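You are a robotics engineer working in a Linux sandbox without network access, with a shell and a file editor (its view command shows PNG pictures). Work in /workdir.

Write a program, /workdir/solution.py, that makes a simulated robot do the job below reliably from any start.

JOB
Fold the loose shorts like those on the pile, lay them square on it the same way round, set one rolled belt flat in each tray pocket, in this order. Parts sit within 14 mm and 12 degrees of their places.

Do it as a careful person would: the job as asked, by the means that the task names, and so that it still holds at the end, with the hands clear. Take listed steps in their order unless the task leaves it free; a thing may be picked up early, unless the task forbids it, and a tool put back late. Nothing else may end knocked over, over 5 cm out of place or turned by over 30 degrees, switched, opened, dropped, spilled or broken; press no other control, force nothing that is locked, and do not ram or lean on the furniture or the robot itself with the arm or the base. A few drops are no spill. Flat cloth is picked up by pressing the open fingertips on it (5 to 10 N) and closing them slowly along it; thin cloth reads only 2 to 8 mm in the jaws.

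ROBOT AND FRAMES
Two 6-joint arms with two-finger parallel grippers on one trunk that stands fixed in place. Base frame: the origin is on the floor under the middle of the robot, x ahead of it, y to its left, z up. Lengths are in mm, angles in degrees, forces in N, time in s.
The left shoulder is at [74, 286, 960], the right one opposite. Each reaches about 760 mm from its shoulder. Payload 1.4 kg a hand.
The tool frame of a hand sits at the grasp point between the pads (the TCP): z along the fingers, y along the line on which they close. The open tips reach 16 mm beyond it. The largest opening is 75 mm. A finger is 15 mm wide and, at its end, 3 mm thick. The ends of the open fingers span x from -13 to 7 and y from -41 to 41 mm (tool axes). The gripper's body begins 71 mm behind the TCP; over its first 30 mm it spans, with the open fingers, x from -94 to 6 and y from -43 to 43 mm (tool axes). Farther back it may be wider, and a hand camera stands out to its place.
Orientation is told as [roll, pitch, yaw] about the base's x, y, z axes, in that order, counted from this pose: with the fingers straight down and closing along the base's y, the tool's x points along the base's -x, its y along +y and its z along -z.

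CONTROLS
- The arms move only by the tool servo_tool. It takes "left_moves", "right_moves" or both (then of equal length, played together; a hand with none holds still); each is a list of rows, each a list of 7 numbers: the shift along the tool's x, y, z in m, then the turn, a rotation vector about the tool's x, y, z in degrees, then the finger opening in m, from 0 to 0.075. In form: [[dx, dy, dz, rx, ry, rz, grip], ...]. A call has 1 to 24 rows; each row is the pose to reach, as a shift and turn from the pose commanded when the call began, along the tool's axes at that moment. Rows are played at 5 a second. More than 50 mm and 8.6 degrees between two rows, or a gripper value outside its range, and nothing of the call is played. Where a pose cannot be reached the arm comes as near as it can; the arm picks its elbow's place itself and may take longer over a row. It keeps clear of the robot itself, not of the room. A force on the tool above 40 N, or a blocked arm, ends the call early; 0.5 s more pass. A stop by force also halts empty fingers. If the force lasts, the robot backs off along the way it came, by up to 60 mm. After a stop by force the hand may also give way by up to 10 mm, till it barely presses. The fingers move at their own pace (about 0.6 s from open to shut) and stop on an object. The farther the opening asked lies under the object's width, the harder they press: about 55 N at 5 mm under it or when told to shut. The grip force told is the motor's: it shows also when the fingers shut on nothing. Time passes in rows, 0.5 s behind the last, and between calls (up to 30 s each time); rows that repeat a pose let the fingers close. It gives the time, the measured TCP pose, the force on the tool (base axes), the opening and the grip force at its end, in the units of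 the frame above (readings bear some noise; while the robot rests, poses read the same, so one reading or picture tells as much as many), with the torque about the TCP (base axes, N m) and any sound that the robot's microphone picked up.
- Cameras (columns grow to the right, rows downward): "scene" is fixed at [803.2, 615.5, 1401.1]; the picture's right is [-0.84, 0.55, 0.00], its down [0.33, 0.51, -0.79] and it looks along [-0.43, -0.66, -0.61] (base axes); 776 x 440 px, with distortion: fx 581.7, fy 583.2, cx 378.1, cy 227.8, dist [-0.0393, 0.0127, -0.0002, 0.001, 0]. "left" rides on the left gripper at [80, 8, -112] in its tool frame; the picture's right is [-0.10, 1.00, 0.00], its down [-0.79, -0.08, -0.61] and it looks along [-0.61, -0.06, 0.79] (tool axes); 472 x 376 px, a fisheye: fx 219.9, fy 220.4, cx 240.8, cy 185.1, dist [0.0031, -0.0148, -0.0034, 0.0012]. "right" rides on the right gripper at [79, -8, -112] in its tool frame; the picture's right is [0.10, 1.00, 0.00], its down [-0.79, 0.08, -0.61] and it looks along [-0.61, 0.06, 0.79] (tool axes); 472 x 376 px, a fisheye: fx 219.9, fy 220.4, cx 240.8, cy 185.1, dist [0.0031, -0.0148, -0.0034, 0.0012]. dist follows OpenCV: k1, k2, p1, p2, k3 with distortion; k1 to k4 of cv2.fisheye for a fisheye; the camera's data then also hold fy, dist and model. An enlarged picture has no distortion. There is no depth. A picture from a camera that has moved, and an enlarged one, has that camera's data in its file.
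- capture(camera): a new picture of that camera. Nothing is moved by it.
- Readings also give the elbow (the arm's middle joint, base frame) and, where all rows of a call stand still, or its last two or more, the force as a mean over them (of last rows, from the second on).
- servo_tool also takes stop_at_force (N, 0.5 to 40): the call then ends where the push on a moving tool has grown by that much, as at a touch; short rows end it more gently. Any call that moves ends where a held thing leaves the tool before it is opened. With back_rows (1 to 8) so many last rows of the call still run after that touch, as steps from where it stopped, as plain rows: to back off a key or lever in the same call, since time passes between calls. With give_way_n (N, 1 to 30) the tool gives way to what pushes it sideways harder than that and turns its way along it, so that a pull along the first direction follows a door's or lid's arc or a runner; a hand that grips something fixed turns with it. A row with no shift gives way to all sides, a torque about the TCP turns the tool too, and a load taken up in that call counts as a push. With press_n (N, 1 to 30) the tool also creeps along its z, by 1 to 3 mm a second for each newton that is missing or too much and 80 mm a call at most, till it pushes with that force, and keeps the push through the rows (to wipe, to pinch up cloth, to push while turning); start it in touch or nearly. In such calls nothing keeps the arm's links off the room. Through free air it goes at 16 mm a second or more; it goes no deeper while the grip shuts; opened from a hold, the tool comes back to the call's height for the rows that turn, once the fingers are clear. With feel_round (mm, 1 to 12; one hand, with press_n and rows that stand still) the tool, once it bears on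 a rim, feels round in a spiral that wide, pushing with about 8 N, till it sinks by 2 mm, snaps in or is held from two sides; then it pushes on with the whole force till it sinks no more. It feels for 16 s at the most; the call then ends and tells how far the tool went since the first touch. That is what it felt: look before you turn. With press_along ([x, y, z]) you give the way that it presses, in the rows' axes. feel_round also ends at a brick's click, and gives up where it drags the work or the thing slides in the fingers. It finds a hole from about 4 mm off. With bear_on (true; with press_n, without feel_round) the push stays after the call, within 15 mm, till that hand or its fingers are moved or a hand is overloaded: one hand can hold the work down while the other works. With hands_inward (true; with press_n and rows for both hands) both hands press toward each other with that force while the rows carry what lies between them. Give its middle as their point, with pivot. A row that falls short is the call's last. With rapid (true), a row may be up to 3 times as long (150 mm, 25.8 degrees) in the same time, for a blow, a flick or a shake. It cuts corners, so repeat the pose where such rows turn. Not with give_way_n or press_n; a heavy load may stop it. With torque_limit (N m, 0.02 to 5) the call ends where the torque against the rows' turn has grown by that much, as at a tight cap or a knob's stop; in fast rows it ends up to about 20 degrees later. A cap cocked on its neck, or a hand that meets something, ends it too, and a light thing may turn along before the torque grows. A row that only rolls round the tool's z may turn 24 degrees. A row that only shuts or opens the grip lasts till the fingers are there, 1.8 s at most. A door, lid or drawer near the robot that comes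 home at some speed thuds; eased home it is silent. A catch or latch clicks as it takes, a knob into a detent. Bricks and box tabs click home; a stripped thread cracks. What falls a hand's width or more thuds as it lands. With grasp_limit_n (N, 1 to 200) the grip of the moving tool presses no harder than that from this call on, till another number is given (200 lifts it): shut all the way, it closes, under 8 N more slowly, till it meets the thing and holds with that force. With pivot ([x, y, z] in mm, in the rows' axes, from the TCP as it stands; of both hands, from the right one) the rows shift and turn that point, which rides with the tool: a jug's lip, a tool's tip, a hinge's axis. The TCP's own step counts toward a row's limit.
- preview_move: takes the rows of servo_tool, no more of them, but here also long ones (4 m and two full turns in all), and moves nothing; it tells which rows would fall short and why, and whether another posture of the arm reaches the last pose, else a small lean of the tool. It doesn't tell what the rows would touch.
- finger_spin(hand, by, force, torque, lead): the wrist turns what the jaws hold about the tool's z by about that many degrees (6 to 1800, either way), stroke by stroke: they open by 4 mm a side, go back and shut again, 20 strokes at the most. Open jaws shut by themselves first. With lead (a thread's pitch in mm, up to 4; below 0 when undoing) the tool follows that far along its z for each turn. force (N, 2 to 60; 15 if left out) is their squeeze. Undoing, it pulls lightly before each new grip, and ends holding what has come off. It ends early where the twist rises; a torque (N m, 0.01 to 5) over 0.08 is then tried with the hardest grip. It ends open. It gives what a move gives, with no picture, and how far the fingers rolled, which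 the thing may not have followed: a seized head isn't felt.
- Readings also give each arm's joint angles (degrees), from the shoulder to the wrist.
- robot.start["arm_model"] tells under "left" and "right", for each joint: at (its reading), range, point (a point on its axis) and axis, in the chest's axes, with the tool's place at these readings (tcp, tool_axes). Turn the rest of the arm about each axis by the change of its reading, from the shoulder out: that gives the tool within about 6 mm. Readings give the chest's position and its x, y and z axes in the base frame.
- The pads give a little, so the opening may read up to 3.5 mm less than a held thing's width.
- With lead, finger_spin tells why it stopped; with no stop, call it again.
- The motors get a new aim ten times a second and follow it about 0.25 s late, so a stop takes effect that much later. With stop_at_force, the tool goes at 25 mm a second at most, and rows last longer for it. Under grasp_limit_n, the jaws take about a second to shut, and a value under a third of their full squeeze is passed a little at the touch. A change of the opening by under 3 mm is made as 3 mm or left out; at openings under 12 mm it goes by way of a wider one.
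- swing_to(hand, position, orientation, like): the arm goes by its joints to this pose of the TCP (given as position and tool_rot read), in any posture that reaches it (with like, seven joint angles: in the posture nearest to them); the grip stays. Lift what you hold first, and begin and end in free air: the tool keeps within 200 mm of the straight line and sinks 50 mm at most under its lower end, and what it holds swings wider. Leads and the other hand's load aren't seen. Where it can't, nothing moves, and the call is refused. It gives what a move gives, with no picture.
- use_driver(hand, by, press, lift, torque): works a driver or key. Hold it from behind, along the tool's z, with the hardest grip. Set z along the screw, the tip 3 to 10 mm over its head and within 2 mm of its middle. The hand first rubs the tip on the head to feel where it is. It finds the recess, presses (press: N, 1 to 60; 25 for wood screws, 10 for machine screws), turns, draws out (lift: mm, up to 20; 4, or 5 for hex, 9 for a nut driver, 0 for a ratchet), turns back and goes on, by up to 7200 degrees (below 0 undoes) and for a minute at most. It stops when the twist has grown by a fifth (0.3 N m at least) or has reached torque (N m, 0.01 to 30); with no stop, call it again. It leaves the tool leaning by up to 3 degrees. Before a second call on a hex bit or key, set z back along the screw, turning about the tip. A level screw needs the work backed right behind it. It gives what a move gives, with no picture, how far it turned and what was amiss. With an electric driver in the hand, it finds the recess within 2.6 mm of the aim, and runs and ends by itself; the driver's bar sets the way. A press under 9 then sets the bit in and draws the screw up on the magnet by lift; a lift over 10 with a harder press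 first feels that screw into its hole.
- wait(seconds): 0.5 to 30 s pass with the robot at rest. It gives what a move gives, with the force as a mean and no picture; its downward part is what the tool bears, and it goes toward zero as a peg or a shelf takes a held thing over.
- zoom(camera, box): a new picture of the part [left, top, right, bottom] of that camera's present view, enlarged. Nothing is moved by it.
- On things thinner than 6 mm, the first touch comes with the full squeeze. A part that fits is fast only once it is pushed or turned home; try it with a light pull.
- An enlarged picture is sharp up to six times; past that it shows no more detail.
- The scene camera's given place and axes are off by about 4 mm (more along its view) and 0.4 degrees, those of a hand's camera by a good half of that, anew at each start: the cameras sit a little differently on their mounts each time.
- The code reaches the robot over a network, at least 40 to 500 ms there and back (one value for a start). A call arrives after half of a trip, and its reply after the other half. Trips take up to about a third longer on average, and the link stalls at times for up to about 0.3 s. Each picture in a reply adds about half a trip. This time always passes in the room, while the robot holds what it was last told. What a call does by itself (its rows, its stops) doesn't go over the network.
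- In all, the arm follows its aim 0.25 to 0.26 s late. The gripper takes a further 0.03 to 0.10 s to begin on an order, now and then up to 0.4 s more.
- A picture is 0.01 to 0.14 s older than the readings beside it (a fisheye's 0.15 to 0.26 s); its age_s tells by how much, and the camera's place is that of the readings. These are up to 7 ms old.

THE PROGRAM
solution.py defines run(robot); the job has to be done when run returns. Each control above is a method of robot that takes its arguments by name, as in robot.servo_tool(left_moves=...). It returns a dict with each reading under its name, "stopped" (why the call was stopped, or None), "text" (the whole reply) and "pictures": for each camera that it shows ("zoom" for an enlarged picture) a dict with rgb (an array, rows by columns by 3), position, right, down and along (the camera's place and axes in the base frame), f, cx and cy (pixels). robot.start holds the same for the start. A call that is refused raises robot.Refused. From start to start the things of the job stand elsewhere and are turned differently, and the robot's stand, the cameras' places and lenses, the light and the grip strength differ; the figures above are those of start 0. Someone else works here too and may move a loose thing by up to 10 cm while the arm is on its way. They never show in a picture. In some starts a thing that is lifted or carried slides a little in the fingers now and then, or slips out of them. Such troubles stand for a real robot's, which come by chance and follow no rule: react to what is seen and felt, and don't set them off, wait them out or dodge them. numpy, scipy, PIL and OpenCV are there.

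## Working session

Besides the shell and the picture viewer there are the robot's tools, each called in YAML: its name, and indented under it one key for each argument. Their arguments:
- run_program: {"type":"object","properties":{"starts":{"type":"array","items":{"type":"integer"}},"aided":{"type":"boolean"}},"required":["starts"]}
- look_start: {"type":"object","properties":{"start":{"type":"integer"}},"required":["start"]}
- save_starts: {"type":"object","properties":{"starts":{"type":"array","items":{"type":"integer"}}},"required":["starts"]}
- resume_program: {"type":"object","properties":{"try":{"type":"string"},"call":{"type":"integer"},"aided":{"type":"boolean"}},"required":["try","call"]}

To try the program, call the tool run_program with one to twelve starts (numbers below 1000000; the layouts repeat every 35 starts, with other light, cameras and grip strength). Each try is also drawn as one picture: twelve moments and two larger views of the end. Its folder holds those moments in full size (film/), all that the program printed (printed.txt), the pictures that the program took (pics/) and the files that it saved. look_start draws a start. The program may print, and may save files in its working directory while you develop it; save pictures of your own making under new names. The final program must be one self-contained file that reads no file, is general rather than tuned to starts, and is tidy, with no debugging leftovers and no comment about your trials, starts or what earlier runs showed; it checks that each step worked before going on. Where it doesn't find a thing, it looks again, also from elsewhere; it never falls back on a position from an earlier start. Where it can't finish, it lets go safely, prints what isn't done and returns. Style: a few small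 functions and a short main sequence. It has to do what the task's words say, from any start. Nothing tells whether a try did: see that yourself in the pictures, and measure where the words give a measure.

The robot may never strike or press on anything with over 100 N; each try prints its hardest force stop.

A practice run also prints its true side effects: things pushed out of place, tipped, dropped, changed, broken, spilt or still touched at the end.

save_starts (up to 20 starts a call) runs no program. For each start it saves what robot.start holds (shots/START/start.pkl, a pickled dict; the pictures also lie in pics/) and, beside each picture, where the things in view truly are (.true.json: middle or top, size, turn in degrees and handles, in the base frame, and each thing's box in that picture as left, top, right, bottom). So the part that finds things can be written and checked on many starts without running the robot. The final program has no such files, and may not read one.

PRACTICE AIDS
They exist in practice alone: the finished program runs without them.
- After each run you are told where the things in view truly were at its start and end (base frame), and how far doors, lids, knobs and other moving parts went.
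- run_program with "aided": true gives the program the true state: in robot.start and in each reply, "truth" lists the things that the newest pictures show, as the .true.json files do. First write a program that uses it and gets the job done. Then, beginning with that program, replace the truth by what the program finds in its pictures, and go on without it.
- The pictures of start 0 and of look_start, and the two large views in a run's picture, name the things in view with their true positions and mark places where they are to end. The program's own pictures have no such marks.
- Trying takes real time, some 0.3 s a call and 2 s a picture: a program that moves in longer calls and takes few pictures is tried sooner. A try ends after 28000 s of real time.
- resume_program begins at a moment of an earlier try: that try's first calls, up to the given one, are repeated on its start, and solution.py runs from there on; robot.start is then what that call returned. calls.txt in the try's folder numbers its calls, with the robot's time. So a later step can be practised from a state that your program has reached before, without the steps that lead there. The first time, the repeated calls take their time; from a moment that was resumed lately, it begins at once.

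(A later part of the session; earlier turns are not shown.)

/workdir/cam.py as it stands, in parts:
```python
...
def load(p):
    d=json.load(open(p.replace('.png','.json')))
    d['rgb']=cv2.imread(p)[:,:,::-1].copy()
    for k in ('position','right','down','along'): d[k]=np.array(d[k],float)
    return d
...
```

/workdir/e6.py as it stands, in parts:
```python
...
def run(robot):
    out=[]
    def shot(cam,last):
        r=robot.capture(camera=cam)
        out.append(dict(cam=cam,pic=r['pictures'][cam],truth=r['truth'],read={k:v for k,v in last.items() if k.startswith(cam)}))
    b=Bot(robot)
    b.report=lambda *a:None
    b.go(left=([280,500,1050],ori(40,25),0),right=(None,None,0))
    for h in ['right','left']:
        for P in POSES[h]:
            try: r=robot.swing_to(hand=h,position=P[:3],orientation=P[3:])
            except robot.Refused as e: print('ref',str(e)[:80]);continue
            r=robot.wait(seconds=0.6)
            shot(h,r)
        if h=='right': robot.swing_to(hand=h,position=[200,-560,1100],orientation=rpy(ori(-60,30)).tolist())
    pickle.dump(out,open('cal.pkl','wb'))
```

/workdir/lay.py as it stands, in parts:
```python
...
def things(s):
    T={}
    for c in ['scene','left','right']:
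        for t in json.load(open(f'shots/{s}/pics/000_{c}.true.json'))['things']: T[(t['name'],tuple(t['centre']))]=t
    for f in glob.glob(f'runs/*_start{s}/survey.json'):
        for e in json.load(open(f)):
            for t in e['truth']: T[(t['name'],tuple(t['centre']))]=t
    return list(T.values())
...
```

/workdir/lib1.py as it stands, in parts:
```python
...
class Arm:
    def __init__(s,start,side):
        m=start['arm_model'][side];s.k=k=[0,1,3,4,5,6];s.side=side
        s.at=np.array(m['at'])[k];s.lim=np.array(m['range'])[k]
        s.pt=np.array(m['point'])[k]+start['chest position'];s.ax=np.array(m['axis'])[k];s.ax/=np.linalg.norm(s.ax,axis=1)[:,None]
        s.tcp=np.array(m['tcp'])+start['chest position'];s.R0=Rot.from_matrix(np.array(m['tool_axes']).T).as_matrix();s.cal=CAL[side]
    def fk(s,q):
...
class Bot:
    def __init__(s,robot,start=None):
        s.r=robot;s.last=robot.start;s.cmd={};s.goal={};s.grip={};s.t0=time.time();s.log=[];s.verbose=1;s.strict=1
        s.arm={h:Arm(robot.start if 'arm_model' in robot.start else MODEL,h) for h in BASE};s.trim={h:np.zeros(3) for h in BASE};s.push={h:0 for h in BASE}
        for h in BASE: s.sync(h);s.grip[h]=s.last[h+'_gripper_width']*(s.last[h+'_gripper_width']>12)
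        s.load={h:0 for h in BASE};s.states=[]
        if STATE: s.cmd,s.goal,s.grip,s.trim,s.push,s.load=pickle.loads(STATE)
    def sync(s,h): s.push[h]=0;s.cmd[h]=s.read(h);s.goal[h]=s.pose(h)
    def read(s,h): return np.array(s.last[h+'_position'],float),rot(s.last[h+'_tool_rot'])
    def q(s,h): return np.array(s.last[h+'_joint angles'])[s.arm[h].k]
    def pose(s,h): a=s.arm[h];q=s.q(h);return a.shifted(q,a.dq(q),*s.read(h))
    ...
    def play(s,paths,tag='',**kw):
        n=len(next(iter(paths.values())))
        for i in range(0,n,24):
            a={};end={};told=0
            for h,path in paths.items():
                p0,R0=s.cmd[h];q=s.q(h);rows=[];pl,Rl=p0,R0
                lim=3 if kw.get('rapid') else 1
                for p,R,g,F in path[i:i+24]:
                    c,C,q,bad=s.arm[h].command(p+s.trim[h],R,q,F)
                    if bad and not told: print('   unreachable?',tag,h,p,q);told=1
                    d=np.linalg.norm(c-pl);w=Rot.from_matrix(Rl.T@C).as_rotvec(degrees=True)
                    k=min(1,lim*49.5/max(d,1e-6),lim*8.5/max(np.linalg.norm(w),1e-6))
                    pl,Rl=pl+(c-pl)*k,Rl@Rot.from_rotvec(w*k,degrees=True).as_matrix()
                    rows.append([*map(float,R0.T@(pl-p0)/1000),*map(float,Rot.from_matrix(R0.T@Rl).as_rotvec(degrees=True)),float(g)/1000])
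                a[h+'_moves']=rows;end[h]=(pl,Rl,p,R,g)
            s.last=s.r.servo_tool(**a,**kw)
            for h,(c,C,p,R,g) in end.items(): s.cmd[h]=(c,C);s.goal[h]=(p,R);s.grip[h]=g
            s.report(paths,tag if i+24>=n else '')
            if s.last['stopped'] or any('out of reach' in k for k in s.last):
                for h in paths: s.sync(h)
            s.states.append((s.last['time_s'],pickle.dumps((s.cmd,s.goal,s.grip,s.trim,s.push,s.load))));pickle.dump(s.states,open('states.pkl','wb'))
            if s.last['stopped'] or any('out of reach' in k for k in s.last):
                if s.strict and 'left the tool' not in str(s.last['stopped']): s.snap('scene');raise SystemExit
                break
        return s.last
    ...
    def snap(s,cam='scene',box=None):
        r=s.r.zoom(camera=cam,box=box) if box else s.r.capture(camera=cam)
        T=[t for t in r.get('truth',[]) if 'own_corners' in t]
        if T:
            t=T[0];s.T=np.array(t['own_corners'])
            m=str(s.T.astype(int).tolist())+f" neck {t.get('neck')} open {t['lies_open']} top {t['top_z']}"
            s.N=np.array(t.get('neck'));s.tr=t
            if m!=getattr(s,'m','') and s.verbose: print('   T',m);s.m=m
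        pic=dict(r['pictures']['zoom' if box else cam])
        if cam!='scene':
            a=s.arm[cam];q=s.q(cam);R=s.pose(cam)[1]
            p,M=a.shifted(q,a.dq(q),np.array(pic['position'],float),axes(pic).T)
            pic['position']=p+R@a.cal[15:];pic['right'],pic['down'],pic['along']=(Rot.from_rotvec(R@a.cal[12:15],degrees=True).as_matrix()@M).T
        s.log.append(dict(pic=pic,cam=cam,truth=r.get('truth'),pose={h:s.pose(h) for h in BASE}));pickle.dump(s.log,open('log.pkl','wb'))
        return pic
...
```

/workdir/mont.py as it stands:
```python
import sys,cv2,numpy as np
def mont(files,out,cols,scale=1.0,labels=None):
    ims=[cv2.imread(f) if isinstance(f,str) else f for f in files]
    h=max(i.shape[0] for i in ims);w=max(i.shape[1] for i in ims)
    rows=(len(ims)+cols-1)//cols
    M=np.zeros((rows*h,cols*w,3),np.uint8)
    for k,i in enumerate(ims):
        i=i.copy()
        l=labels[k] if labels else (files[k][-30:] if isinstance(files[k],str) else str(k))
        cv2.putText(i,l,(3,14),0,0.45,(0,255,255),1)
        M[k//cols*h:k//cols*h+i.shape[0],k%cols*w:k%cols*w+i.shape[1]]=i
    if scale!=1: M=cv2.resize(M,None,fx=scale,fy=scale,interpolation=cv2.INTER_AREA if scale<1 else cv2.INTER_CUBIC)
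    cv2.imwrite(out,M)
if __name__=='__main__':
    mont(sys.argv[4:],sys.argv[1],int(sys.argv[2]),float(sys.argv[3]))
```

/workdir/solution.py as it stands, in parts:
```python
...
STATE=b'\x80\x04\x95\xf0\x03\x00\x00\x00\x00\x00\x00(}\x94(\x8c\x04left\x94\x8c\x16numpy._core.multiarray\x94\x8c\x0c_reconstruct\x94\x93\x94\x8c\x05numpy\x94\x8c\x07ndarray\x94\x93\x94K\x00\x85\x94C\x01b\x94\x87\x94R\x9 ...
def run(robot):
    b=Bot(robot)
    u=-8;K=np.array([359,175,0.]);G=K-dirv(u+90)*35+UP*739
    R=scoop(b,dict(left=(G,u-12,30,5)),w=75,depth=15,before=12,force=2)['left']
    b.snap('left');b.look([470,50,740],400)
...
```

View /workdir/v/a.png

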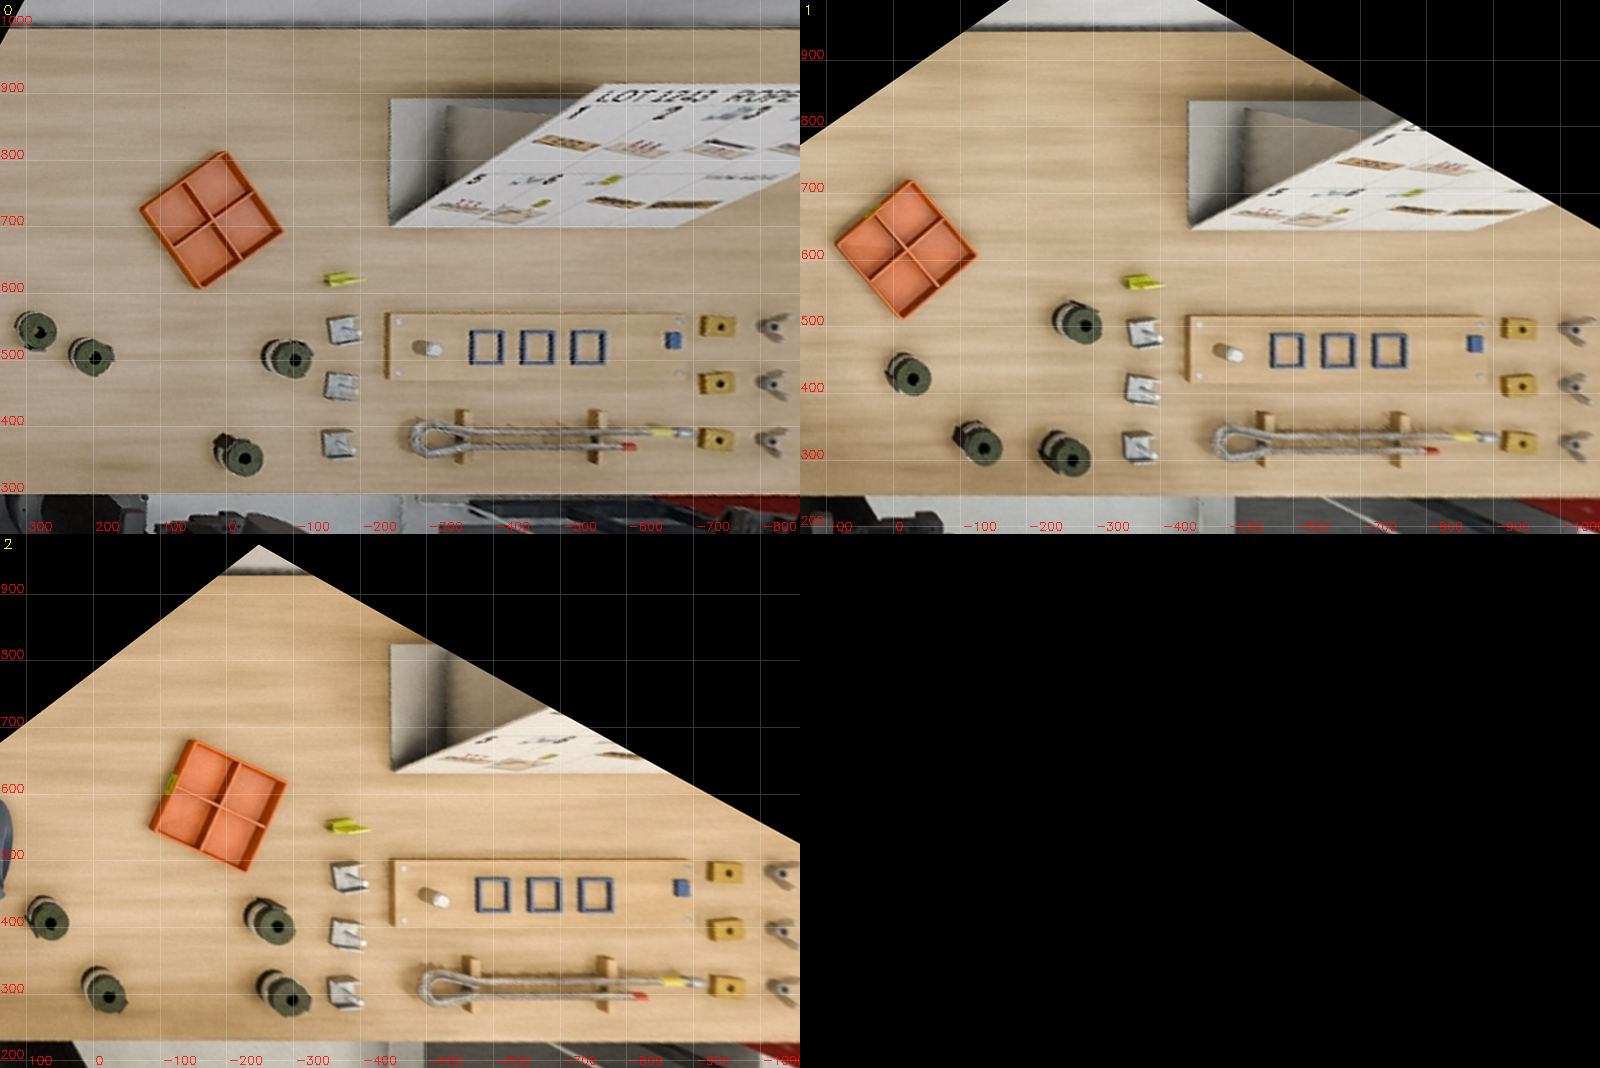

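```bash
mkdir -p /workdir/src; cd /workdir/src; cat > a_core.py <<'E'
"""Fold the shorts, lay them on the pile, then set one belt in each tray pocket.

Lengths are in mm, angles in degrees and forces in N, all in the base frame.
"""
import cv2
import numpy as np
from scipy.optimize import least_squares
from scipy.spatial.transform import Rotation

TABLE = 740.0
UP = np.array([0.0, 0.0, 1.0])
DOWN = np.diag([-1.0, 1.0, -1.0])
TIP = 16.0  # from the TCP to the fingertips


class Trouble(Exception):
    """A step that could not be done."""


# ---------------------------------------------------------------- geometry

def turn(axis, angle):
    return Rotation.from_euler(axis, angle, degrees=True).as_matrix()


def spin(vector):
    return Rotation.from_rotvec(vector, degrees=True).as_matrix()


def twist(matrix):
    return Rotation.from_matrix(matrix).as_rotvec(degrees=True)


def frame(position, rotation):
    return np.vstack([np.c_[rotation, position], [0, 0, 0, 1]])


def way(heading):
    """The level unit vector of a heading."""
    return np.array([np.cos(np.radians(heading)), np.sin(np.radians(heading)), 0.0])


def heading_of(vector):
    return np.degrees(np.arctan2(vector[1], vector[0]))


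def wrap(angle, period=360):
    return (angle + period / 2) % period - period / 2


def at(point, z=TABLE):
    return np.array([point[0], point[1], z], float)


def apart(a, b):
    return np.hypot(a[0] - b[0], a[1] - b[1])


def tool(heading, tilt, roll=0):
    """Fingers down, then tilted forward along the heading and rolled."""
    return turn('z', heading) @ turn('y', -tilt) @ DOWN @ turn('z', roll)


def tips_at(point, rotation):
    """The pose that puts the lowest edge of the shut fingertips at the point."""
    return point - TIP * rotation[:, 2] + 3 * abs(rotation[2, 0]) * UP, rotation


# ---------------------------------------------------------------- arms

class Arm:
    """Kinematics of one arm, with the errors of its readings."""
    STIFFNESS = np.radians([80, 80, 80, 10, 10, 10])  # N m per degree
    MARGINS = np.array([[3, 3, 25, 4, 8, 3], [-3, -3, -6, -4, -8, -3]]).T

    def __init__(self, model, chest):
        used = [i for i, (low, high) in enumerate(model['range']) if high > low]
        self.used, self.zero = used, np.array(model['at'])[used]
        self.limits = np.array(model['range'])[used] + self.MARGINS
        self.points = np.array(model['point'])[used] + chest
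        self.axes = np.array(model['axis'])[used]
        self.axes /= np.linalg.norm(self.axes, axis=1)[:, None]
        self.screws = np.zeros((6, 4, 4))
        self.screws[:, :3, :3] = np.cross(np.eye(3), self.axes[:, None])
        self.screws[:, :3, 3] = np.cross(self.points, self.axes)
        self.tool = frame(np.add(model['tcp'], chest), spin(twist(np.transpose(model['tool_axes']))))
        self.base = self.points[0]
        self.errors = np.zeros(15)  # joint offsets, joint sag per N m, shift of the whole arm

    def forward(self, q):
        """Tool frame, joint axes and points on them, for one or many postures."""
        a = np.radians(q - self.zero)[..., None, None]
        links = np.eye(4) + np.sin(a) * self.screws + (1 - np.cos(a)) * (self.screws @ self.screws)
        for i in range(1, 6):
            links[..., i, :, :] = links[..., i - 1, :, :] @ links[..., i, :, :]
        axes = (links[..., :3, :3] @ self.axes[..., None])[..., 0]
        points = (links[..., :3, :3] @ self.points[..., None])[..., 0] + links[..., :3, 3]
        return links[..., 5, :, :] @ self.tool, axes, points

    def weight_torques(self, q):
        pose, axes, points = self.forward(q)
        joints = np.moveaxis(points, -2, 0)
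        masses = [(2, (joints[1] + joints[2]) / 2, 1.3), (3, (joints[2] + joints[3]) / 2, 1.0),
                  (4, joints[4], 0.45), (6, (pose @ [6, 0, -110, 1])[..., :3], 0.86)]
        return sum((np.arange(6) < carriers) * -9.81e-3 * kg
                   * np.cross(axes, middle[..., None, :] - points)[..., 2]
                   for carriers, middle, kg in masses)

    def play(self, q):
        """How far the joints truly lie from their readings."""
        return self.errors[:6] + self.errors[6:12] * self.weight_torques(q)

    def correction(self, q):
        """The transform from poses as read to true poses."""
        change = self.forward(q + self.play(q))[0] @ np.linalg.inv(self.forward(q)[0])
        return frame(self.errors[12:], np.eye(3)) @ change

    def solve(self, position, rotation, q):
        """True joint angles at the position, turned as near to the rotation as the limits allow."""
        low, high = (self.limits + self.play(q)[:, None]).T
        q, position = np.clip(q, low, high), position - self.errors[12:]
        for _ in range(60):
            pose, axes, points = self.forward(q)
            miss = np.r_[position - pose[:3, 3], 25 * np.radians(twist(rotation @ pose[:3, :3].T))]
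            jacobian = np.r_[np.cross(axes, pose[:3, 3] - points).T, 25 * axes.T]
            free = np.ones(6, bool)
            for _ in range(3):
                part = jacobian * free
                step = np.degrees(np.linalg.solve(part.T @ part + 20 * np.eye(6), part.T @ miss))
                free &= ~((q <= low) & (step < 0) | (q >= high) & (step > 0))
            q, before = np.clip(q + step / max(1, abs(step).max() / 10), low, high), q
            if abs(q - before).max() < 0.05:
                break
        return q

    def command(self, q, push):
        """The pose to order so that the arm stands at q and pushes down with that force."""
        pose, axes, points = self.forward(q)
        lever = (pose @ [0, 0, TIP, 1])[:3] - points
        bend = -push * np.cross(axes, lever)[:, 2] / 1000 / self.STIFFNESS
        return self.forward(q - self.play(q) + bend)[0]

    def bearing(self, point):
        return heading_of(point[:2] - self.base[:2])

    def radius(self, point):
        return apart(point, self.base)

    def posture(self, position, rotation):
        facing = self.bearing(position) * self.axes[0, 2]
        return self.solve(position, rotation, np.array([facing, 30, 70, 40, 90, 0]))

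    def shortfall(self, position, rotation):
        """How far a pose is out of reach, in mm plus degrees."""
        pose = self.forward(self.posture(position, rotation))[0]
        return (np.linalg.norm(pose[:3, 3] + self.errors[12:] - position)
                + np.linalg.norm(twist(rotation @ pose[:3, :3].T)))

    def tilt_for(self, point, least=10):
        """The outward tilt of the fingers that reaches a point on the table."""
        return max(least, np.interp(self.radius(point), [330, 450, 510, 570, 630, 690, 730], [-20, 0, 12, 25, 38, 52, 62]))


class Hand(Arm):
    """An arm with what it has been told."""

    def __init__(self, name, start):
        super().__init__(start['arm_model'][name], np.array(start['chest position']))
        self.name, self.side = name, 1 if name == 'left' else -1
        self.trim, self.load, self.grip = np.zeros(3), 0.0, 75.0
        self.read(start)
        self.restart()

    def read(self, reply):
        self.q = np.array(reply[self.name + '_joint angles'])[self.used]
        rotation = turn('xyz', reply[self.name + '_tool_rot']) @ DOWN
        self.reading = frame(reply[self.name + '_position'], rotation)
        self.width = reply[self.name + '_gripper_width']

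    def pose(self):
        pose = self.correction(self.q) @ self.reading
        return pose[:3, 3], pose[:3, :3]

    def restart(self):
        """Plan on from where the hand stands."""
        self.goal, self.push, self.trim = self.pose(), 0.0, np.zeros(3)
        self.ordered = self.forward(self.q)[0]

    def rows(self, path):
        """servo_tool rows for a list of (position, rotation, opening, push)."""
        q, start, rows = self.q, self.ordered, []
        for position, rotation, grip, push in path:
            q = self.solve(position + self.trim, rotation, q)
            step = np.linalg.inv(self.ordered) @ self.command(q, push)
            shift, roll = step[:3, 3], twist(step[:3, :3])
            share = 1 / max(1, np.linalg.norm(shift) / 49.5, np.linalg.norm(roll) / 8.5)
            self.ordered = self.ordered @ frame(shift * share, spin(roll * share))
            row = np.linalg.inv(start) @ self.ordered
            rows.append([*(row[:3, 3] / 1000).tolist(), *twist(row[:3, :3]).tolist(), float(grip) / 1000])
            self.goal, self.grip, self.push = (position, rotation), grip, push
        return rows


def between(a, b, share):
    """A path point part of the way from a to b."""
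    rotation = a[1] @ spin(twist(a[1].T @ b[1]) * share)
    return (a[0] + (b[0] - a[0]) * share, rotation, *(np.add(a[2:], np.subtract(b[2:], a[2:]) * share)))


def waypoints(hand, targets, push):
    """Targets are (position, rotation[, opening]); None keeps the value before."""
    points = [(*hand.goal, hand.grip, hand.push)]
    for target in targets if isinstance(targets, list) else [targets]:
        given = (*target, None)[:3]
        points.append((*(old if new is None else np.asarray(new, float)
                         for old, new in zip(points[-1], given)), push - hand.load))
    return points


class Rig:
    """The robot: two hands and three cameras."""

    def __init__(self, robot):
        self.robot = robot
        self.left, self.right = self.hands = Hand('left', robot.start), Hand('right', robot.start)
        self.mounts = {name: np.zeros(6) for name in ('left', 'right', 'scene')}
        self.wood = {}

    def call(self, control, **arguments):
        reply = getattr(self.robot, control)(**arguments)
        for hand in self.hands:
            if hand.name + '_position' in reply:
                hand.read(reply)
        return reply

    def move(self, targets, step=44, rows=1, hold=0, push=0, load=None):
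        """Take each hand through its targets, in step. Tells whether all rows were played."""
        for hand in targets:
            hand.load = hand.load if load is None else load
        points = [waypoints(hand, targets[hand], push) for hand in targets]
        path = []
        for start, end in zip(zip(*points), list(zip(*points))[1:]):
            count = max(max(np.linalg.norm(b[0] - a[0]) / step, np.linalg.norm(twist(a[1].T @ b[1])) / 7.8)
                        for a, b in zip(start, end))
            count = max(rows, int(np.ceil(count)))
            path += [[between(a, b, (i + 1) / count) for a, b in zip(start, end)] for i in range(count)]
        path += path[-1:] * hold
        for first in range(0, len(path), 24):
            part = zip(targets, zip(*path[first:first + 24]))
            reply = self.call('servo_tool', **{hand.name + '_moves': hand.rows(own) for hand, own in part})
            if reply['stopped'] or any('out of reach' in key for key in reply):
                for hand in targets:
                    hand.restart()
                return False
        return True

    def settle(self, *hands, within=2.0):
        """Order away what the soft joints leave between the hands and their goals."""
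        for _ in range(3):
            misses = [hand.goal[0] - hand.pose()[0] for hand in hands]
            if np.linalg.norm(misses, axis=1).max() < within:
                return
            for hand, miss in zip(hands, misses):
                hand.trim = np.clip(hand.trim + 0.8 * miss, -40, 40)
            self.move({hand: (None, None) for hand in hands}, rows=2)

    def swing(self, hand, q):
        """Go to true joint angles by the joints, which also renews the ordered pose."""
        pose = hand.command(q, 0)
        like = np.zeros(7)
        like[hand.used] = q
        angles = Rotation.from_matrix(pose[:3, :3] @ DOWN).as_euler('xyz', degrees=True)
        try:
            reply = self.call('swing_to', hand=hand.name, position=pose[:3, 3].tolist(),
                              orientation=angles.tolist(), like=like.tolist())
        except self.robot.Refused:
            return False
        hand.restart()
        if not reply['stopped']:
            goal = hand.forward(q)[0]
            hand.ordered, hand.goal = pose, (goal[:3, 3] + hand.errors[12:], goal[:3, :3])
        return not reply['stopped']

    def rest(self, *hands):
        """Lift the hands and swing them aside, out of each other's way."""
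        rises = {hand: (at(hand.goal[0], max(hand.goal[0][2], 930)), None) for hand in hands}
        self.move(rises, load=0)
        for hand in hands:
            heading = 45 if hand is self.left else -25
            pose = at(hand.base + 330 * way(heading), 1080), tool(heading, 25)
            if not self.swing(hand, hand.posture(*pose)):
                self.move({hand: pose})

    def look(self, hand=None, box=None):
        """A picture from a hand's camera, or from the scene camera; enlarged if a box is given."""
        name = hand.name if hand else 'scene'
        self.call('wait', seconds=0.5)
        reply = self.call('zoom', camera=name, box=box) if box else self.call('capture', camera=name)
        view = View(self, hand, reply['pictures']['zoom' if box else name])
        if name not in self.wood:
            self.wood[name] = view.wood_colour()
        return view


# ---------------------------------------------------------------- pictures

class View:
    """A picture with its camera's corrected place."""

    def __init__(self, rig, hand, picture):
        self.rig, self.hand, self.name = rig, hand, hand.name if hand else 'scene'
        self.rgb, self.dist = picture['rgb'], picture.get('dist')
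        self.fisheye = picture.get('model') == 'fisheye'
        self.focus = np.array([picture['f'], picture.get('fy', picture['f'])])
        self.centre = np.array([picture['cx'], picture['cy']])
        self.told = frame(picture['position'], np.transpose([picture[key] for key in ('right', 'down', 'along')]))
        self.q, self.opening = (hand.q, hand.width) if hand else (None, None)
        self.correct()

    def correct(self):
        mount = self.rig.mounts[self.name]
        pose = self.told @ frame(mount[3:], spin(mount[:3]))
        if self.hand:
            pose = self.hand.correction(self.q) @ pose
        self.eye, self.axes = pose[:3, 3], pose[:3, :3]

    def bend(self, radius):
        """The lens's radial factor."""
        k = np.zeros(4) if self.dist is None else self.dist
        terms = k if self.fisheye else k[:2]
        return 1 + sum(term * radius ** (2 * i + 2) for i, term in enumerate(terms))

    def pixels(self, points):
        local = (np.asarray(points, float) - self.eye) @ self.axes
        side = np.hypot(local[..., 0], local[..., 1]) + 1e-9
        radius = np.arctan2(side, local[..., 2])
        radius = np.minimum(radius, 1.4) if self.fisheye else np.tan(np.minimum(radius, 1.1))
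        return local[..., :2] * (radius * self.bend(radius) / side)[..., None] * self.focus + self.centre

    def rays(self, pixels):
        flat = (np.asarray(pixels, float) - self.centre) / self.focus
        radius = seen = np.hypot(flat[..., 0], flat[..., 1]) + 1e-9
        for _ in range(6):
            radius = seen / self.bend(radius)
        angle = radius if self.fisheye else np.arctan(radius)
        local = np.concatenate([flat * (np.sin(angle) / seen)[..., None], np.cos(angle)[..., None]], -1)
        return local @ self.axes.T

    def on_plane(self, pixels, z=TABLE):
        rays = self.rays(pixels)
        return self.eye + rays * ((z - self.eye[2]) / np.minimum(rays[..., 2:], -0.05))

    def clear(self, pixels):
        """Which pixels lie in the picture and beside the camera's own gripper."""
        u, v = pixels[..., 0], pixels[..., 1]
        height, width = self.rgb.shape[:2]
        inside = (u > 2) & (v > 2) & (u < width - 3) & (v < height - 3)
        if not self.fisheye:
            return inside
        across = abs(u - self.centre[0] + 3 - self.hand.side * 0.1 * (v - 160))
        gap = 0.8 * self.opening
        finger = (v > 142) & (across < gap + np.minimum(16 + 0.8 * (v - 148), 118 - 0.6 * gap))
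        opening = (v < 255) & (across < gap - 14)
        return inside & (np.hypot(u - self.centre[0], v - self.centre[1]) < 228) & (~finger | opening)

    def logs(self):
        return np.log(cv2.GaussianBlur(self.rgb.astype(np.float32), (0, 0), 0.6) + 4)

    def wood_colour(self):
        """The colour of the bare table: the brighter part of what is seen in front of the robot."""
        x, y = np.meshgrid(np.arange(330, 800, 8.0), np.arange(-300, 600, 8.0))
        pixels = self.pixels(np.dstack([x, y, 0 * x + TABLE]))
        u, v = pixels[self.clear(pixels)].astype(int).T
        colours = self.logs()[v, u]
        light = colours.mean(1)
        return np.median(colours[light > np.percentile(light, 85) - 0.25], axis=0)

    def colours(self):
        """Lightness, redness and yellowness, each as a log ratio to the bare table."""
        red, green, blue = np.moveaxis(self.logs() - self.rig.wood[self.name], 2, 0)
        return (red + green + blue) / 3, red - green, green - blue
E
cd ..; cat > off.py <<'E'
# offline helpers
import glob,pickle,json,sys,numpy as np,cv2
from mont import mont
np.set_printoptions(precision=2,suppress=True,linewidth=200)
exec(''.join(open(f).read()+'\n\n' for f in sorted(glob.glob('/workdir/src/[a-y]_*.py'))))
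class Fake:
    class Refused(Exception): pass
    def __init__(s,start): s.start=start
def start(s):
    d=pickle.load(open(f'/workdir/shots/{s}/start.pkl','rb'));rig=Rig(Fake(d));V={}
    for h in (rig.left,rig.right,None):
        n=h.name if h else 'scene';V[n]=View(rig,h,d['pictures'][n]);rig.wood[n]=V[n].wood_colour()
    return rig,V
E
cat > t3.py <<'E'
from off import *
ims=[]
for s in (0,10,14,25,28,20):
    rig,V=start(s)
    for c in ('right','left','scene'):
        v=V[c];l,r,y=v.colours();im=v.rgb[:,:,::-1].copy();h,w=l.shape
        px=np.dstack(np.meshgrid(np.arange(w),np.arange(h)))
        o=np.dstack([128-200*(r+y)*.8,128+400*(y-r),128+300*r]).clip(0,255).astype(np.uint8)
        o=cv2.applyColorMap((128+400*(y-r)).clip(0,255).astype(np.uint8),cv2.COLORMAP_JET);o[l>-.5]//=3
        for cc in cv2.findContours(v.clear(px).astype(np.uint8),cv2.RETR_LIST,cv2.CHAIN_APPROX_NONE)[0]: cv2.drawContours(im,[cc],-1,(0,255,0),1)
        if c=='scene': im=im[30:406,150:622];o=o[30:406,150:622]
        ims+=[im,o]
mont(ims,'v/a.png',6,.7)
E
python3 t3.py
```

```text
(no output)
```

View /workdir/v/a.png

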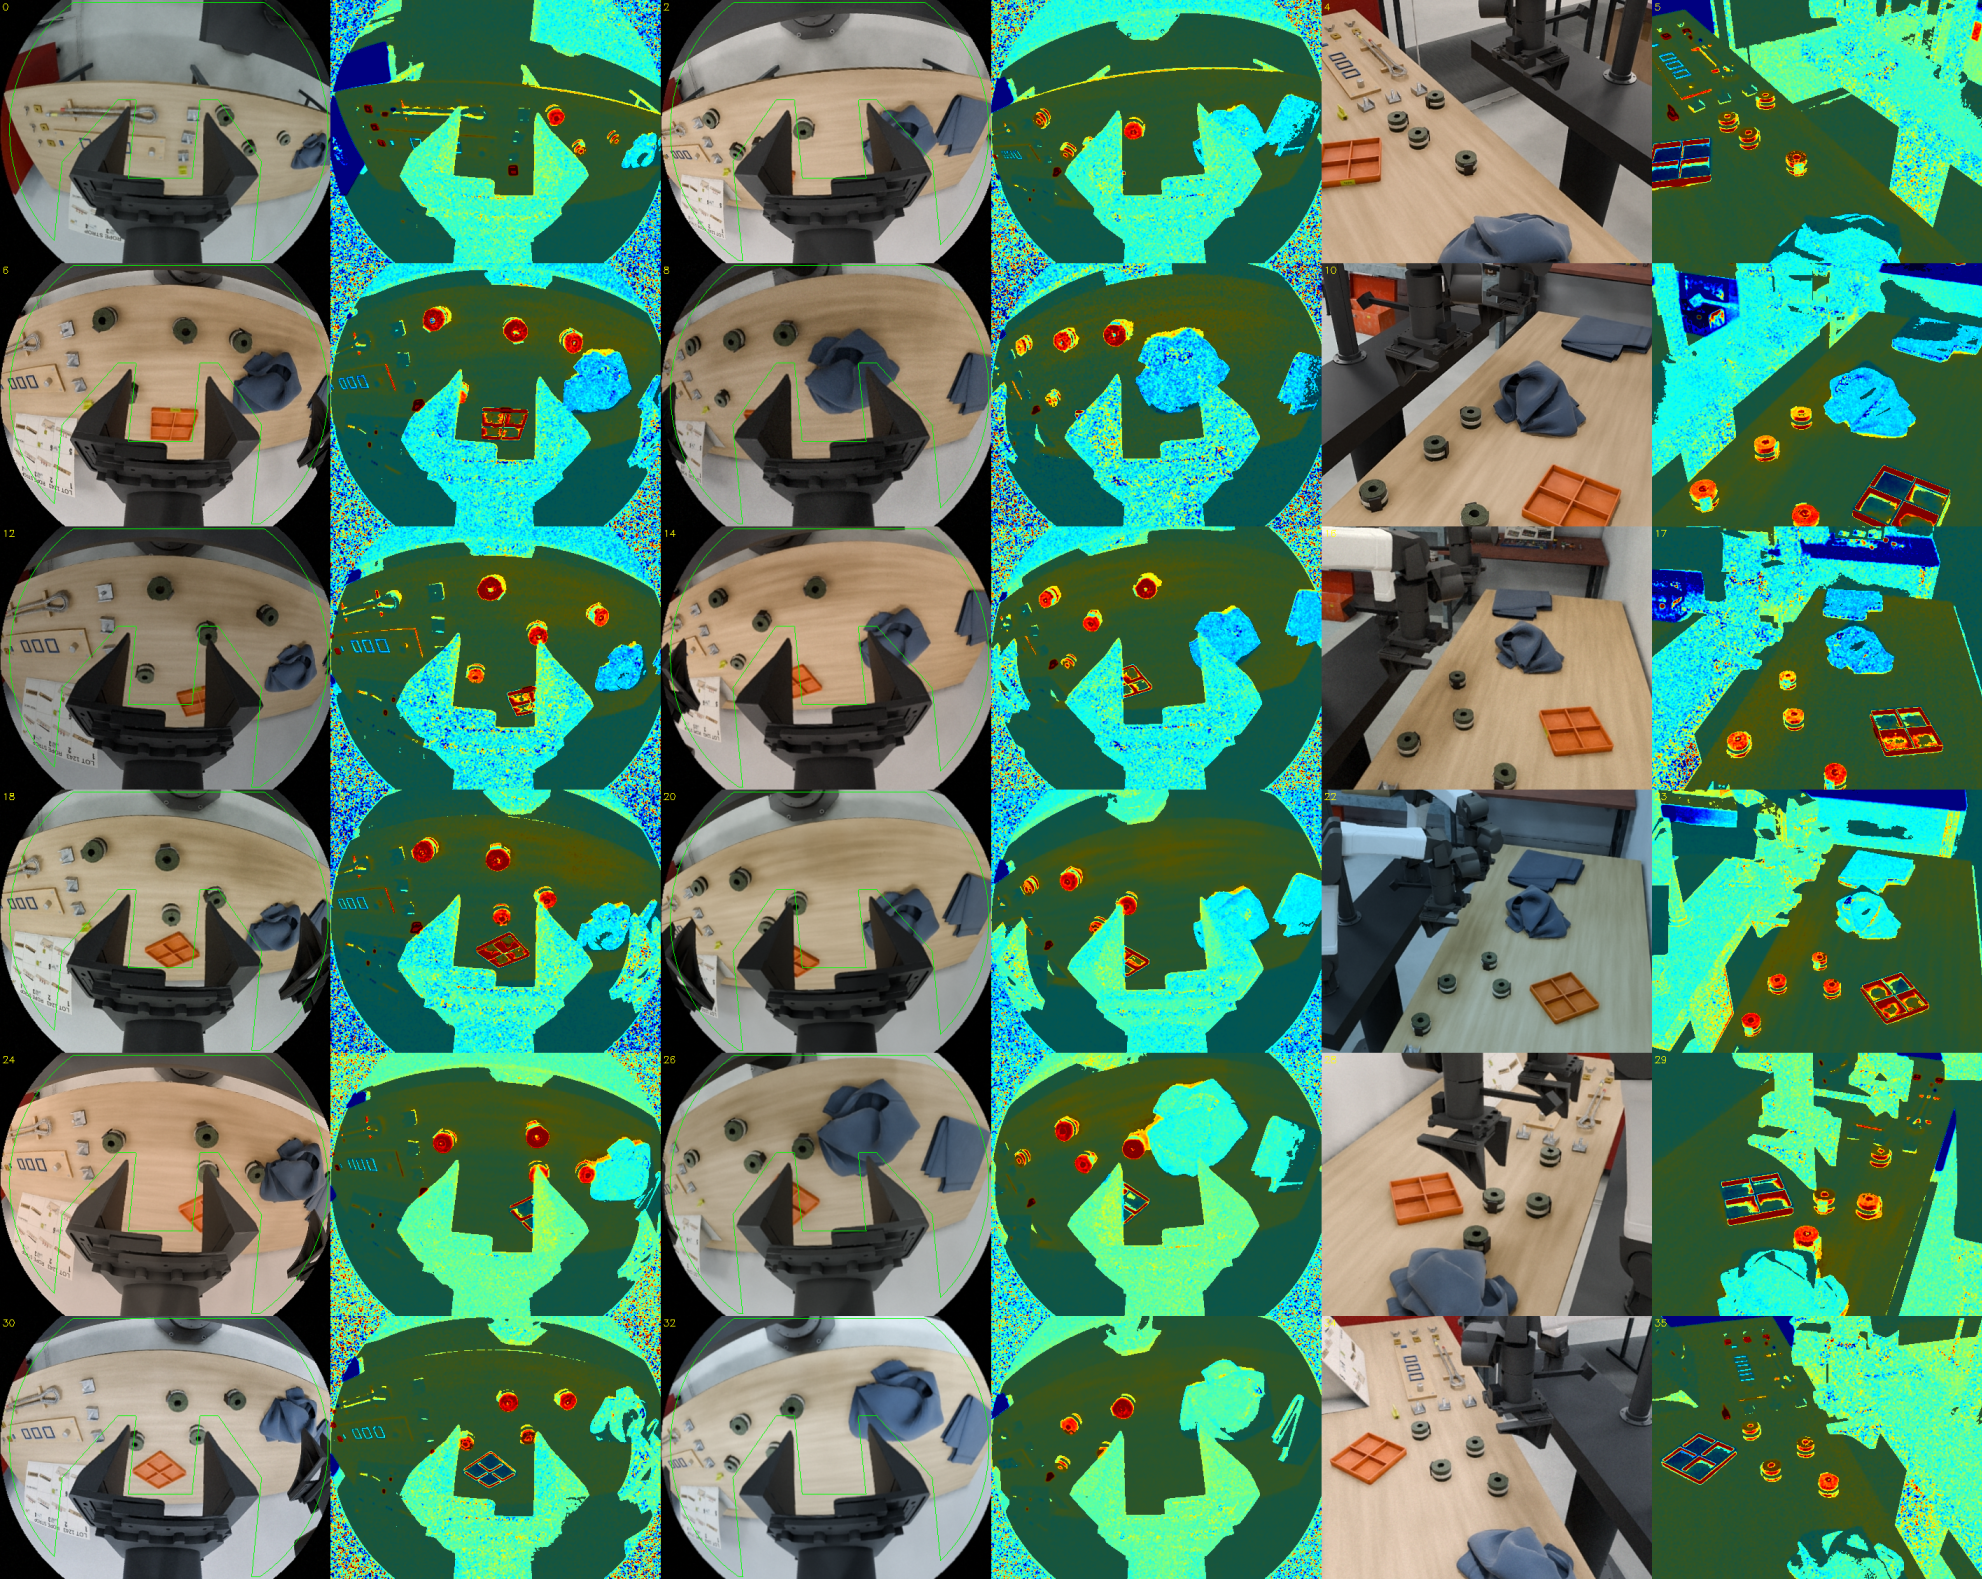

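```bash
cd /workdir/src; sed -i 's/(across < gap - 14)/(across < gap - 18)/' a_core.py; cat > b_things.py <<'E'
# ---------------------------------------------------------------- belts and tray in pictures

def prism(outline, height):
    """Corner points of an upright solid that stands on the table, about its axis."""
    return np.array([[x, y, z] for x, y in outline for z in (TABLE, TABLE + height)])


SHAPES = {'belt': prism([25 * way(a)[:2] for a in range(0, 360, 15)], 36),
          'tray': prism([(75, 75), (75, -75), (-75, -75), (-75, 75)], 22)}
COMPASS = np.array([way(a)[:2] for a in range(0, 360, 10)])


def outlines(mask, least=0):
    found = cv2.findContours(mask.astype(np.uint8), cv2.RETR_EXTERNAL, cv2.CHAIN_APPROX_NONE)[0]
    return [contour[:, 0] for contour in found if cv2.contourArea(contour) >= least]


def disc(radius):
    return cv2.getStructuringElement(cv2.MORPH_ELLIPSE, (2 * radius + 1, 2 * radius + 1))


def closed(mask, radius):
    return cv2.morphologyEx(mask.astype(np.uint8), cv2.MORPH_CLOSE, disc(radius)) > 0


def opened(mask, radius):
    return cv2.morphologyEx(mask.astype(np.uint8), cv2.MORPH_OPEN, disc(radius)) > 0


def fit_solid(view, outline, shape):
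    """Middle and heading of the solid whose silhouette is the outline, or None."""
    level = shape[:, 2].mean()
    seen = view.on_plane(outline, level)[:, :2]
    middle, size, angle = cv2.minAreaRect(seen.astype(np.float32))
    width = np.ptp(shape[:, 0])
    if not (0.7 * width < min(size) < 1.6 * width and max(size) < width + 130):
        return None
    reach = (seen @ COMPASS.T).max(0)

    def misses(x):
        rays = shape @ turn('z', x[2]).T * [x[3], x[3], 1] + at(x, 0) - view.eye
        cast = view.eye + rays * (level - view.eye[2]) / rays[:, 2:]
        return np.r_[(cast[:, :2] @ COMPASS.T).max(0) - reach, 0.01 * (x[2] - angle)]

    fit = least_squares(misses, [*middle, angle, 1], x_scale=[1, 1, 1, 0.01], loss='soft_l1', max_nfev=15)
    good = abs(fit.x[3] - 1) < 0.18 and np.percentile(abs(fit.fun), 85) < 2.5 + width / 60
    return (at(fit.x, level), fit.x[2]) if good else None


def find(view, kind):
    """The belts or the tray that a picture shows whole, each as (middle, heading)."""
    light, red, yellow = view.colours()
    if kind == 'tray':
        mask = closed((red > 0.2) & (yellow > -0.05), 2)
    else:
        olive = (light < -0.55) & (red < -0.05) & (yellow - red > 0.03)
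        mask = opened(closed(olive, 4), 1)
    hulls = [cv2.convexHull(outline)[:, 0] for outline in outlines(mask, 60)]
    fits = [fit_solid(view, hull, SHAPES[kind]) for hull in hulls
            if view.clear(hull).all() and view.rays(hull)[:, 2].max() < -0.3]
    return [fit for fit in fits if fit and 100 < fit[0][0] < 950 and abs(fit[0][1]) < 900]


def gather(points, radius):
    """Middles of the clusters of points, the fullest first."""
    points, middles = np.array(points).reshape(-1, 3), []
    while len(points):
        near = np.linalg.norm(points[:, None] - points, axis=2) < radius
        middles.append(np.median(points[near[near.sum(1).argmax()]], axis=0))
        points = points[np.linalg.norm(points - middles[-1], axis=1) > max(radius, 40)]
    return middles


# ---------------------------------------------------------------- calibration

POSTURES = [(-39, -20, 150, -8, 47, -86), (-16, -15, 99, 31, 84, -83), (22, 7, 122, -4, 96, -76),
            (31, 3, 90, 72, 110, -47), (-8, 49, 44, 81, 82, -105), (-27, 29, 76, 79, 87, 7),
            (14, 47, 51, 54, 111, 38), (28, 0, 106, 54, 131, 75), (7, -2, 148, -28, 110, 100),
            (6, 2, 103, 70, 88, 86), (-41, 13, 78, 58, 42, 53)]
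ARM_SPREAD = [2.5] * 6 + [0.001, 0.08, 0.08, 0.2, 0.5, 0.5] + [3, 3, 3]
SPREADS = np.array(2 * ARM_SPREAD + 2 * [0.25, 0.25, 0.25, 2, 2, 2] + [0.3, 0.3, 0.3, 4, 4, 6])


def set_errors(rig, values):
    rig.left.errors, rig.right.errors = values[:15], values[15:30]
    rig.mounts = dict(zip(('left', 'right', 'scene'), values[30:48].reshape(3, 6)))


def sightings(views, marks, gate):
    """(view, index of the mark, ray in the camera's axes) for each belt or tray seen near a mark."""
    for view, points in views:
        for point in points:
            index = np.linalg.norm(marks - point, axis=1).argmin()
            if np.linalg.norm(marks[index] - point) < gate:
                ray = (point - view.eye) @ view.axes
                yield view, index, ray / np.linalg.norm(ray)


def adjust(rig, marks, seen, touches, scale):
    """Fit the errors of the arms and cameras, and the marks, to the sightings and table touches."""
    groups = []
    for hand in (*rig.hands, None):
        own = [(view.told, view.q, index, ray) for view, index, ray in seen if view.hand is hand]
        groups += [(hand, *map(np.array, zip(*own)))] if own else []

    def misses(x):
        set_errors(rig, x[:48] * SPREADS)
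        places, parts = marks + np.c_[x[48:].reshape(-1, 2), np.zeros(len(marks))], []
        for hand, told, q, index, rays in groups:
            mount = rig.mounts[hand.name if hand else 'scene']
            poses = told @ frame(mount[3:], spin(mount[:3]))
            poses = hand.correction(q) @ poses if hand else poses
            local = ((places[index] - poses[:, :3, 3])[:, None] @ poses[:, :3, :3])[:, 0]
            off = (local / np.linalg.norm(local, axis=1)[:, None] - rays) / 0.003
            parts.append((off / (1 + (off ** 2).sum(1, keepdims=True) / scale ** 2) ** 0.35).ravel())
        for hand, q, reading in touches:
            pose = hand.correction(q) @ reading
            parts.append([(pose[2, 3] - tips_at(at((0, 0)), pose[:3, :3])[0][2]) / 1.5])
        return np.concatenate([x[:48], x[48:] / 30, *parts])

    now = np.concatenate([rig.left.errors, rig.right.errors, *rig.mounts.values()]) / SPREADS
    fit = least_squares(misses, np.r_[now, np.zeros(2 * len(marks))], max_nfev=12)
    misses(fit.x)
    return marks + np.c_[fit.x[48:].reshape(-1, 2), np.zeros(len(marks))]


def fit_views(rig, views, touches, passes):
    """Adjust in passes of (gate, scale); gives the belts' places and the tray's."""
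    for gate, scale in passes:
        belts, trays = ([[fit[0] for fit in find(view, kind)] for view in views] for kind in ('belt', 'tray'))
        trusted = 1 if gate > 40 and len(belts[0]) >= 3 else len(views)
        marks = np.array(gather(sum(belts[:trusted], []), gate / 2)[:4] + gather(sum(trays, []), gate)[:1])
        if len(marks) < 3:
            raise Trouble('the belts and the tray were not found')
        seen = list(sightings(zip(views, map(list.__add__, belts, trays)), marks, gate))
        marks = adjust(rig, marks, seen, touches, scale)
        for view in views:
            view.correct()
    return list(marks[:-1]), marks[-1]


def tour(rig, hand, middle):
    """Pictures of the things from many postures of one arm."""
    facing = np.clip(hand.bearing(middle), -50, 50) * hand.axes[0, 2]
    views = [rig.look(hand) for posture in POSTURES if rig.swing(hand, np.add(posture, [facing, 0, 0, 0, 0, 0]))]
    rig.rest(hand)
    return views
E
cat > ../dev.py <<'E'


# ======== development wrapper
import pickle,time,traceback
np.set_printoptions(precision=1,suppress=True,linewidth=200)
LOG=[];STATES=[];NOW={'t':0};T0=time.time()
_call,_look=Rig.call,Rig.look
def call(s,control,**a):
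    r=_call(s,control,**a);NOW['t']=r.get('time_s',NOW['t']);NOW['r']=r
    ex=[l[:170] for l in r['text'].split('\n') if l and not l.startswith(('left_','right_','chest','time_s','left joints','right joints','truth','stops so far'))] if control in('servo_tool','swing_to') else []
    if ex or r.get('stopped'): print('   !!',NOW['t'],control,r.get('stopped'),ex)
    return r
def look(s,hand=None,box=None):
    v=_look(s,hand,box);r=NOW['r'];pic=dict(r['pictures']['zoom' if box else v.name])
    import sys;f=sys._getframe(1);tag=f.f_code.co_name+'<'+f.f_back.f_code.co_name
    e=dict(pic=pic,cam=v.name,q=v.q,opening=v.opening,truth=r.get('truth'),t=NOW['t'],tag=tag,cal=(s.left.errors,s.right.errors,s.mounts,s.wood),pose={h.name:h.pose() for h in s.hands})
    pic['rgb']=cv2.imencode('.png',pic['rgb'])[1]
    LOG.append(e);open('log.pkl','ab').write(pickle.dumps(e));v.truth=r.get('truth');v.index=len(LOG)-1
    return v
Rig.call,Rig.look=call,look
def say(rig,tag,*hs):
    for h in hs or rig.hands:
        p,R=h.pose();print(f"{tag} t={NOW['t']} {h.name[0]} p={p} e={p-h.goal[0]} re={twist(R@h.goal[1].T)} w={h.width} q={h.q.astype(int)}")
def mark(rig,world,name):
    st=dict(hands=[h.__dict__ for h in rig.hands],mounts=rig.mounts,wood=rig.wood,world=world.__dict__)
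    STATES.append((name,NOW['t'],pickle.dumps(st)));pickle.dump(STATES,open('states.pkl','wb'));print('==',name,'t',NOW['t'],'real',int(time.time()-T0))
def restore(robot):
    import zlib,base64
    st=pickle.loads(zlib.decompress(base64.b64decode(STATE)));rig=Rig.__new__(Rig);rig.robot=robot;rig.mounts=st['mounts'];rig.wood=st['wood']
    rig.left,rig.right=rig.hands=tuple(Hand.__new__(Hand) for _ in 'lr')
    for h,d in zip(rig.hands,st['hands']): h.__dict__=d
    world=World();world.__dict__.update(st['world']);return rig,world
def steps(robot,*fs):
    rig,world=restore(robot) if STATE else (Rig(robot),World())
    names=[f.__name__ for f in fs]
    try:
        for f in fs[names.index(FROM) if FROM in names else 0:]:
            mark(rig,world,f.__name__);f(rig,world)
        mark(rig,world,'end')
    except Exception: print(traceback.format_exc()[-700:])
    rig.look()
E
cat > ../mk.py <<'E'
#!/usr/bin/env python3
# mk.py exp.py [run stage]
import sys,glob,pickle,zlib,base64
st=fr=None
if len(sys.argv)>2:
    R=glob.glob(f'runs/{sys.argv[2]}*')[0];calls=[l.split() for l in open(R+'/calls.txt')];fr=sys.argv[3]
    S=[s for s in pickle.load(open(R+'/states.pkl','rb')) if s[0]==fr][-1];st=base64.b64encode(zlib.compress(S[2])).decode()
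    print(R,'call',max([int(l[0]) for l in calls if float(l[1])<=S[1]+0.05]),'t',S[1])
    if len(sys.argv)>4: fr=sys.argv[4]
src='\n\n'.join(open(f).read() for f in sorted(glob.glob('src/[a-z]_*.py')))
open('solution.py','w').write(src if sys.argv[1]=='final' else src+open('dev.py').read()+f'STATE={st!r}\nFROM={fr!r}\n'+open(sys.argv[1]).read())
E
chmod +x ../mk.py; cd ..; cat > x1.py <<'E'
class World: pass
def cal(rig,world):
    rig.move({h:(None,None,0) for h in rig.hands});rig.rest(*rig.hands)
    views=[rig.look()]
    P=[f[0] for k in SHAPES for f in find(views[0],k)];print(np.array(P));mid=np.mean(P,0)
    for h in (rig.right,rig.left):
        views+=tour(rig,h,mid)
    t=time.time();b,tr=fit_views(rig,views,[],[(70,8),(24,3),(14,1.5)]);print(np.array(b),tr,time.time()-t)
    np.set_printoptions(precision=2);print(rig.left.errors,rig.right.errors,rig.mounts,sep='\n');np.set_printoptions(precision=1)
    h=rig.right
    for y in (mid[1]-200,mid[1]-450):
        p=np.array([400,y,1080]);rig.move({h:(p,tool(h.bearing(p),0))});rig.look(h)
    rig.rest(h);h=rig.left
    for y in (mid[1]+350,mid[1]+750):
        p=at(h.base+400*way(h.bearing(np.array([450,y]))),1080);rig.move({h:(p,tool(h.bearing(p),15))});rig.look(h)
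    say(rig,'end')
    pose=h.goal;print(rig.robot.preview_move(left_moves=[[0,0,0.01,0,0,0,0.0],[0,0,0.6,0,0,0,0.0]])['text'])
def run(robot): steps(robot,cal)
E
./mk.py x1.py; cat > t3.py <<'E'
from off import *
from lay import things
for s in range(35):
    rig,V=start(s);T=things(s);o=[]
    for k,n in (('belt','rolled belt'),('tray','orange tray')):
        P=np.array([t['centre'] for t in T if t['name']==n])
        for c in ('scene','right','left'): o.append([int(np.linalg.norm(P-f[0],axis=1).min()) for f in find(V[c],k)])
    print(s,o)
E
python3 t3.py
```

```text
0 [[], [], [], [8], [], []]
1 [[], [7, 8], [], [4], [], []]
2 [[9, 11, 10], [], [11], [9], [], []]
3 [[], [10, 8], [], [4], [], []]
4 [[], [63], [9], [3], [], []]
5 [[9], [11, 14], [], [], [], []]
6 [[], [], [], [15], [], []]
7 [[], [9], [], [6], [], []]
8 [[], [20], [], [12], [], []]
9 [[6], [4], [14, 14, 16], [], [], []]
10 [[3, 0, 3], [14, 9, 20], [12], [], [], []]
11 [[], [], [5, 194], [21], [], []]
12 [[8], [9], [], [6], [], []]
13 [[], [], [], [6], [], []]
14 [[], [8], [24], [8], [], []]
15 [[16, 23, 22], [20, 15], [15], [17], [], []]
16 [[], [], [19], [6], [], []]
17 [[], [], [8], [9], [], []]
18 [[], [], [], [], [], []]
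19 [[], [5, 3, 5], [], [12], [], []]
20 [[], [14, 29], [], [1], [], []]
21 [[], [], [], [10], [], []]
22 [[], [25], [2], [7], [], []]
23 [[8, 7], [10, 13], [17], [4], [], []]
24 [[2, 6], [4], [8, 3], [1], [], []]
25 [[14, 11, 12], [22, 25], [], [12], [], []]
26 [[13, 16], [], [18], [10], [], []]
27 [[], [], [], [5], [], []]
28 [[], [29], [28], [11], [], []]
29 [[], [], [], [3], [], []]
30 [[8, 6], [], [], [7], [], []]
31 [[9, 10, 6], [9], [10, 17], [8], [], []]
32 [[], [], [], [0], [], []]
33 [[], [], [], [19], [], []]
34 [[7, 9], [10, 9], [18], [10], [], []]
```

```bash
cd /workdir; cat > t4.py <<'E'
from off import *
from lay import things
ims=[]
for s in (0,6,13,18,21,27,33,10):
    rig,V=start(s);T=things(s)
    for c in ('scene','right'):
        v=V[c];light,red,yellow=v.colours()
        olive = (light < -0.55) & (red < -0.05) & (yellow - red > 0.03);m=opened(closed(olive,4),1)
        for t in [t for t in T if t['name']=='rolled belt'][:2]:
            u=v.pixels(t['centre']);u=u.astype(int)
            if not (30<u[0]<light.shape[1]-30 and 30<u[1]<light.shape[0]-30): continue
            sl=np.s_[u[1]-30:u[1]+30,u[0]-30:u[0]+30];f=lambda a:cv2.resize(np.ascontiguousarray(a),None,fx=2.7,fy=2.7,interpolation=cv2.INTER_NEAREST)
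            ims+=[f(v.rgb[sl][:,:,::-1]),f(np.dstack([m[sl],olive[sl],light[sl]<-.55]).astype(np.uint8)*255),f(cv2.applyColorMap((128+500*red[sl]).clip(0,255).astype(np.uint8),cv2.COLORMAP_JET))]
mont(ims,'v/a.png',12,1)
E
python3 t4.py
```

```text
(no output)
```

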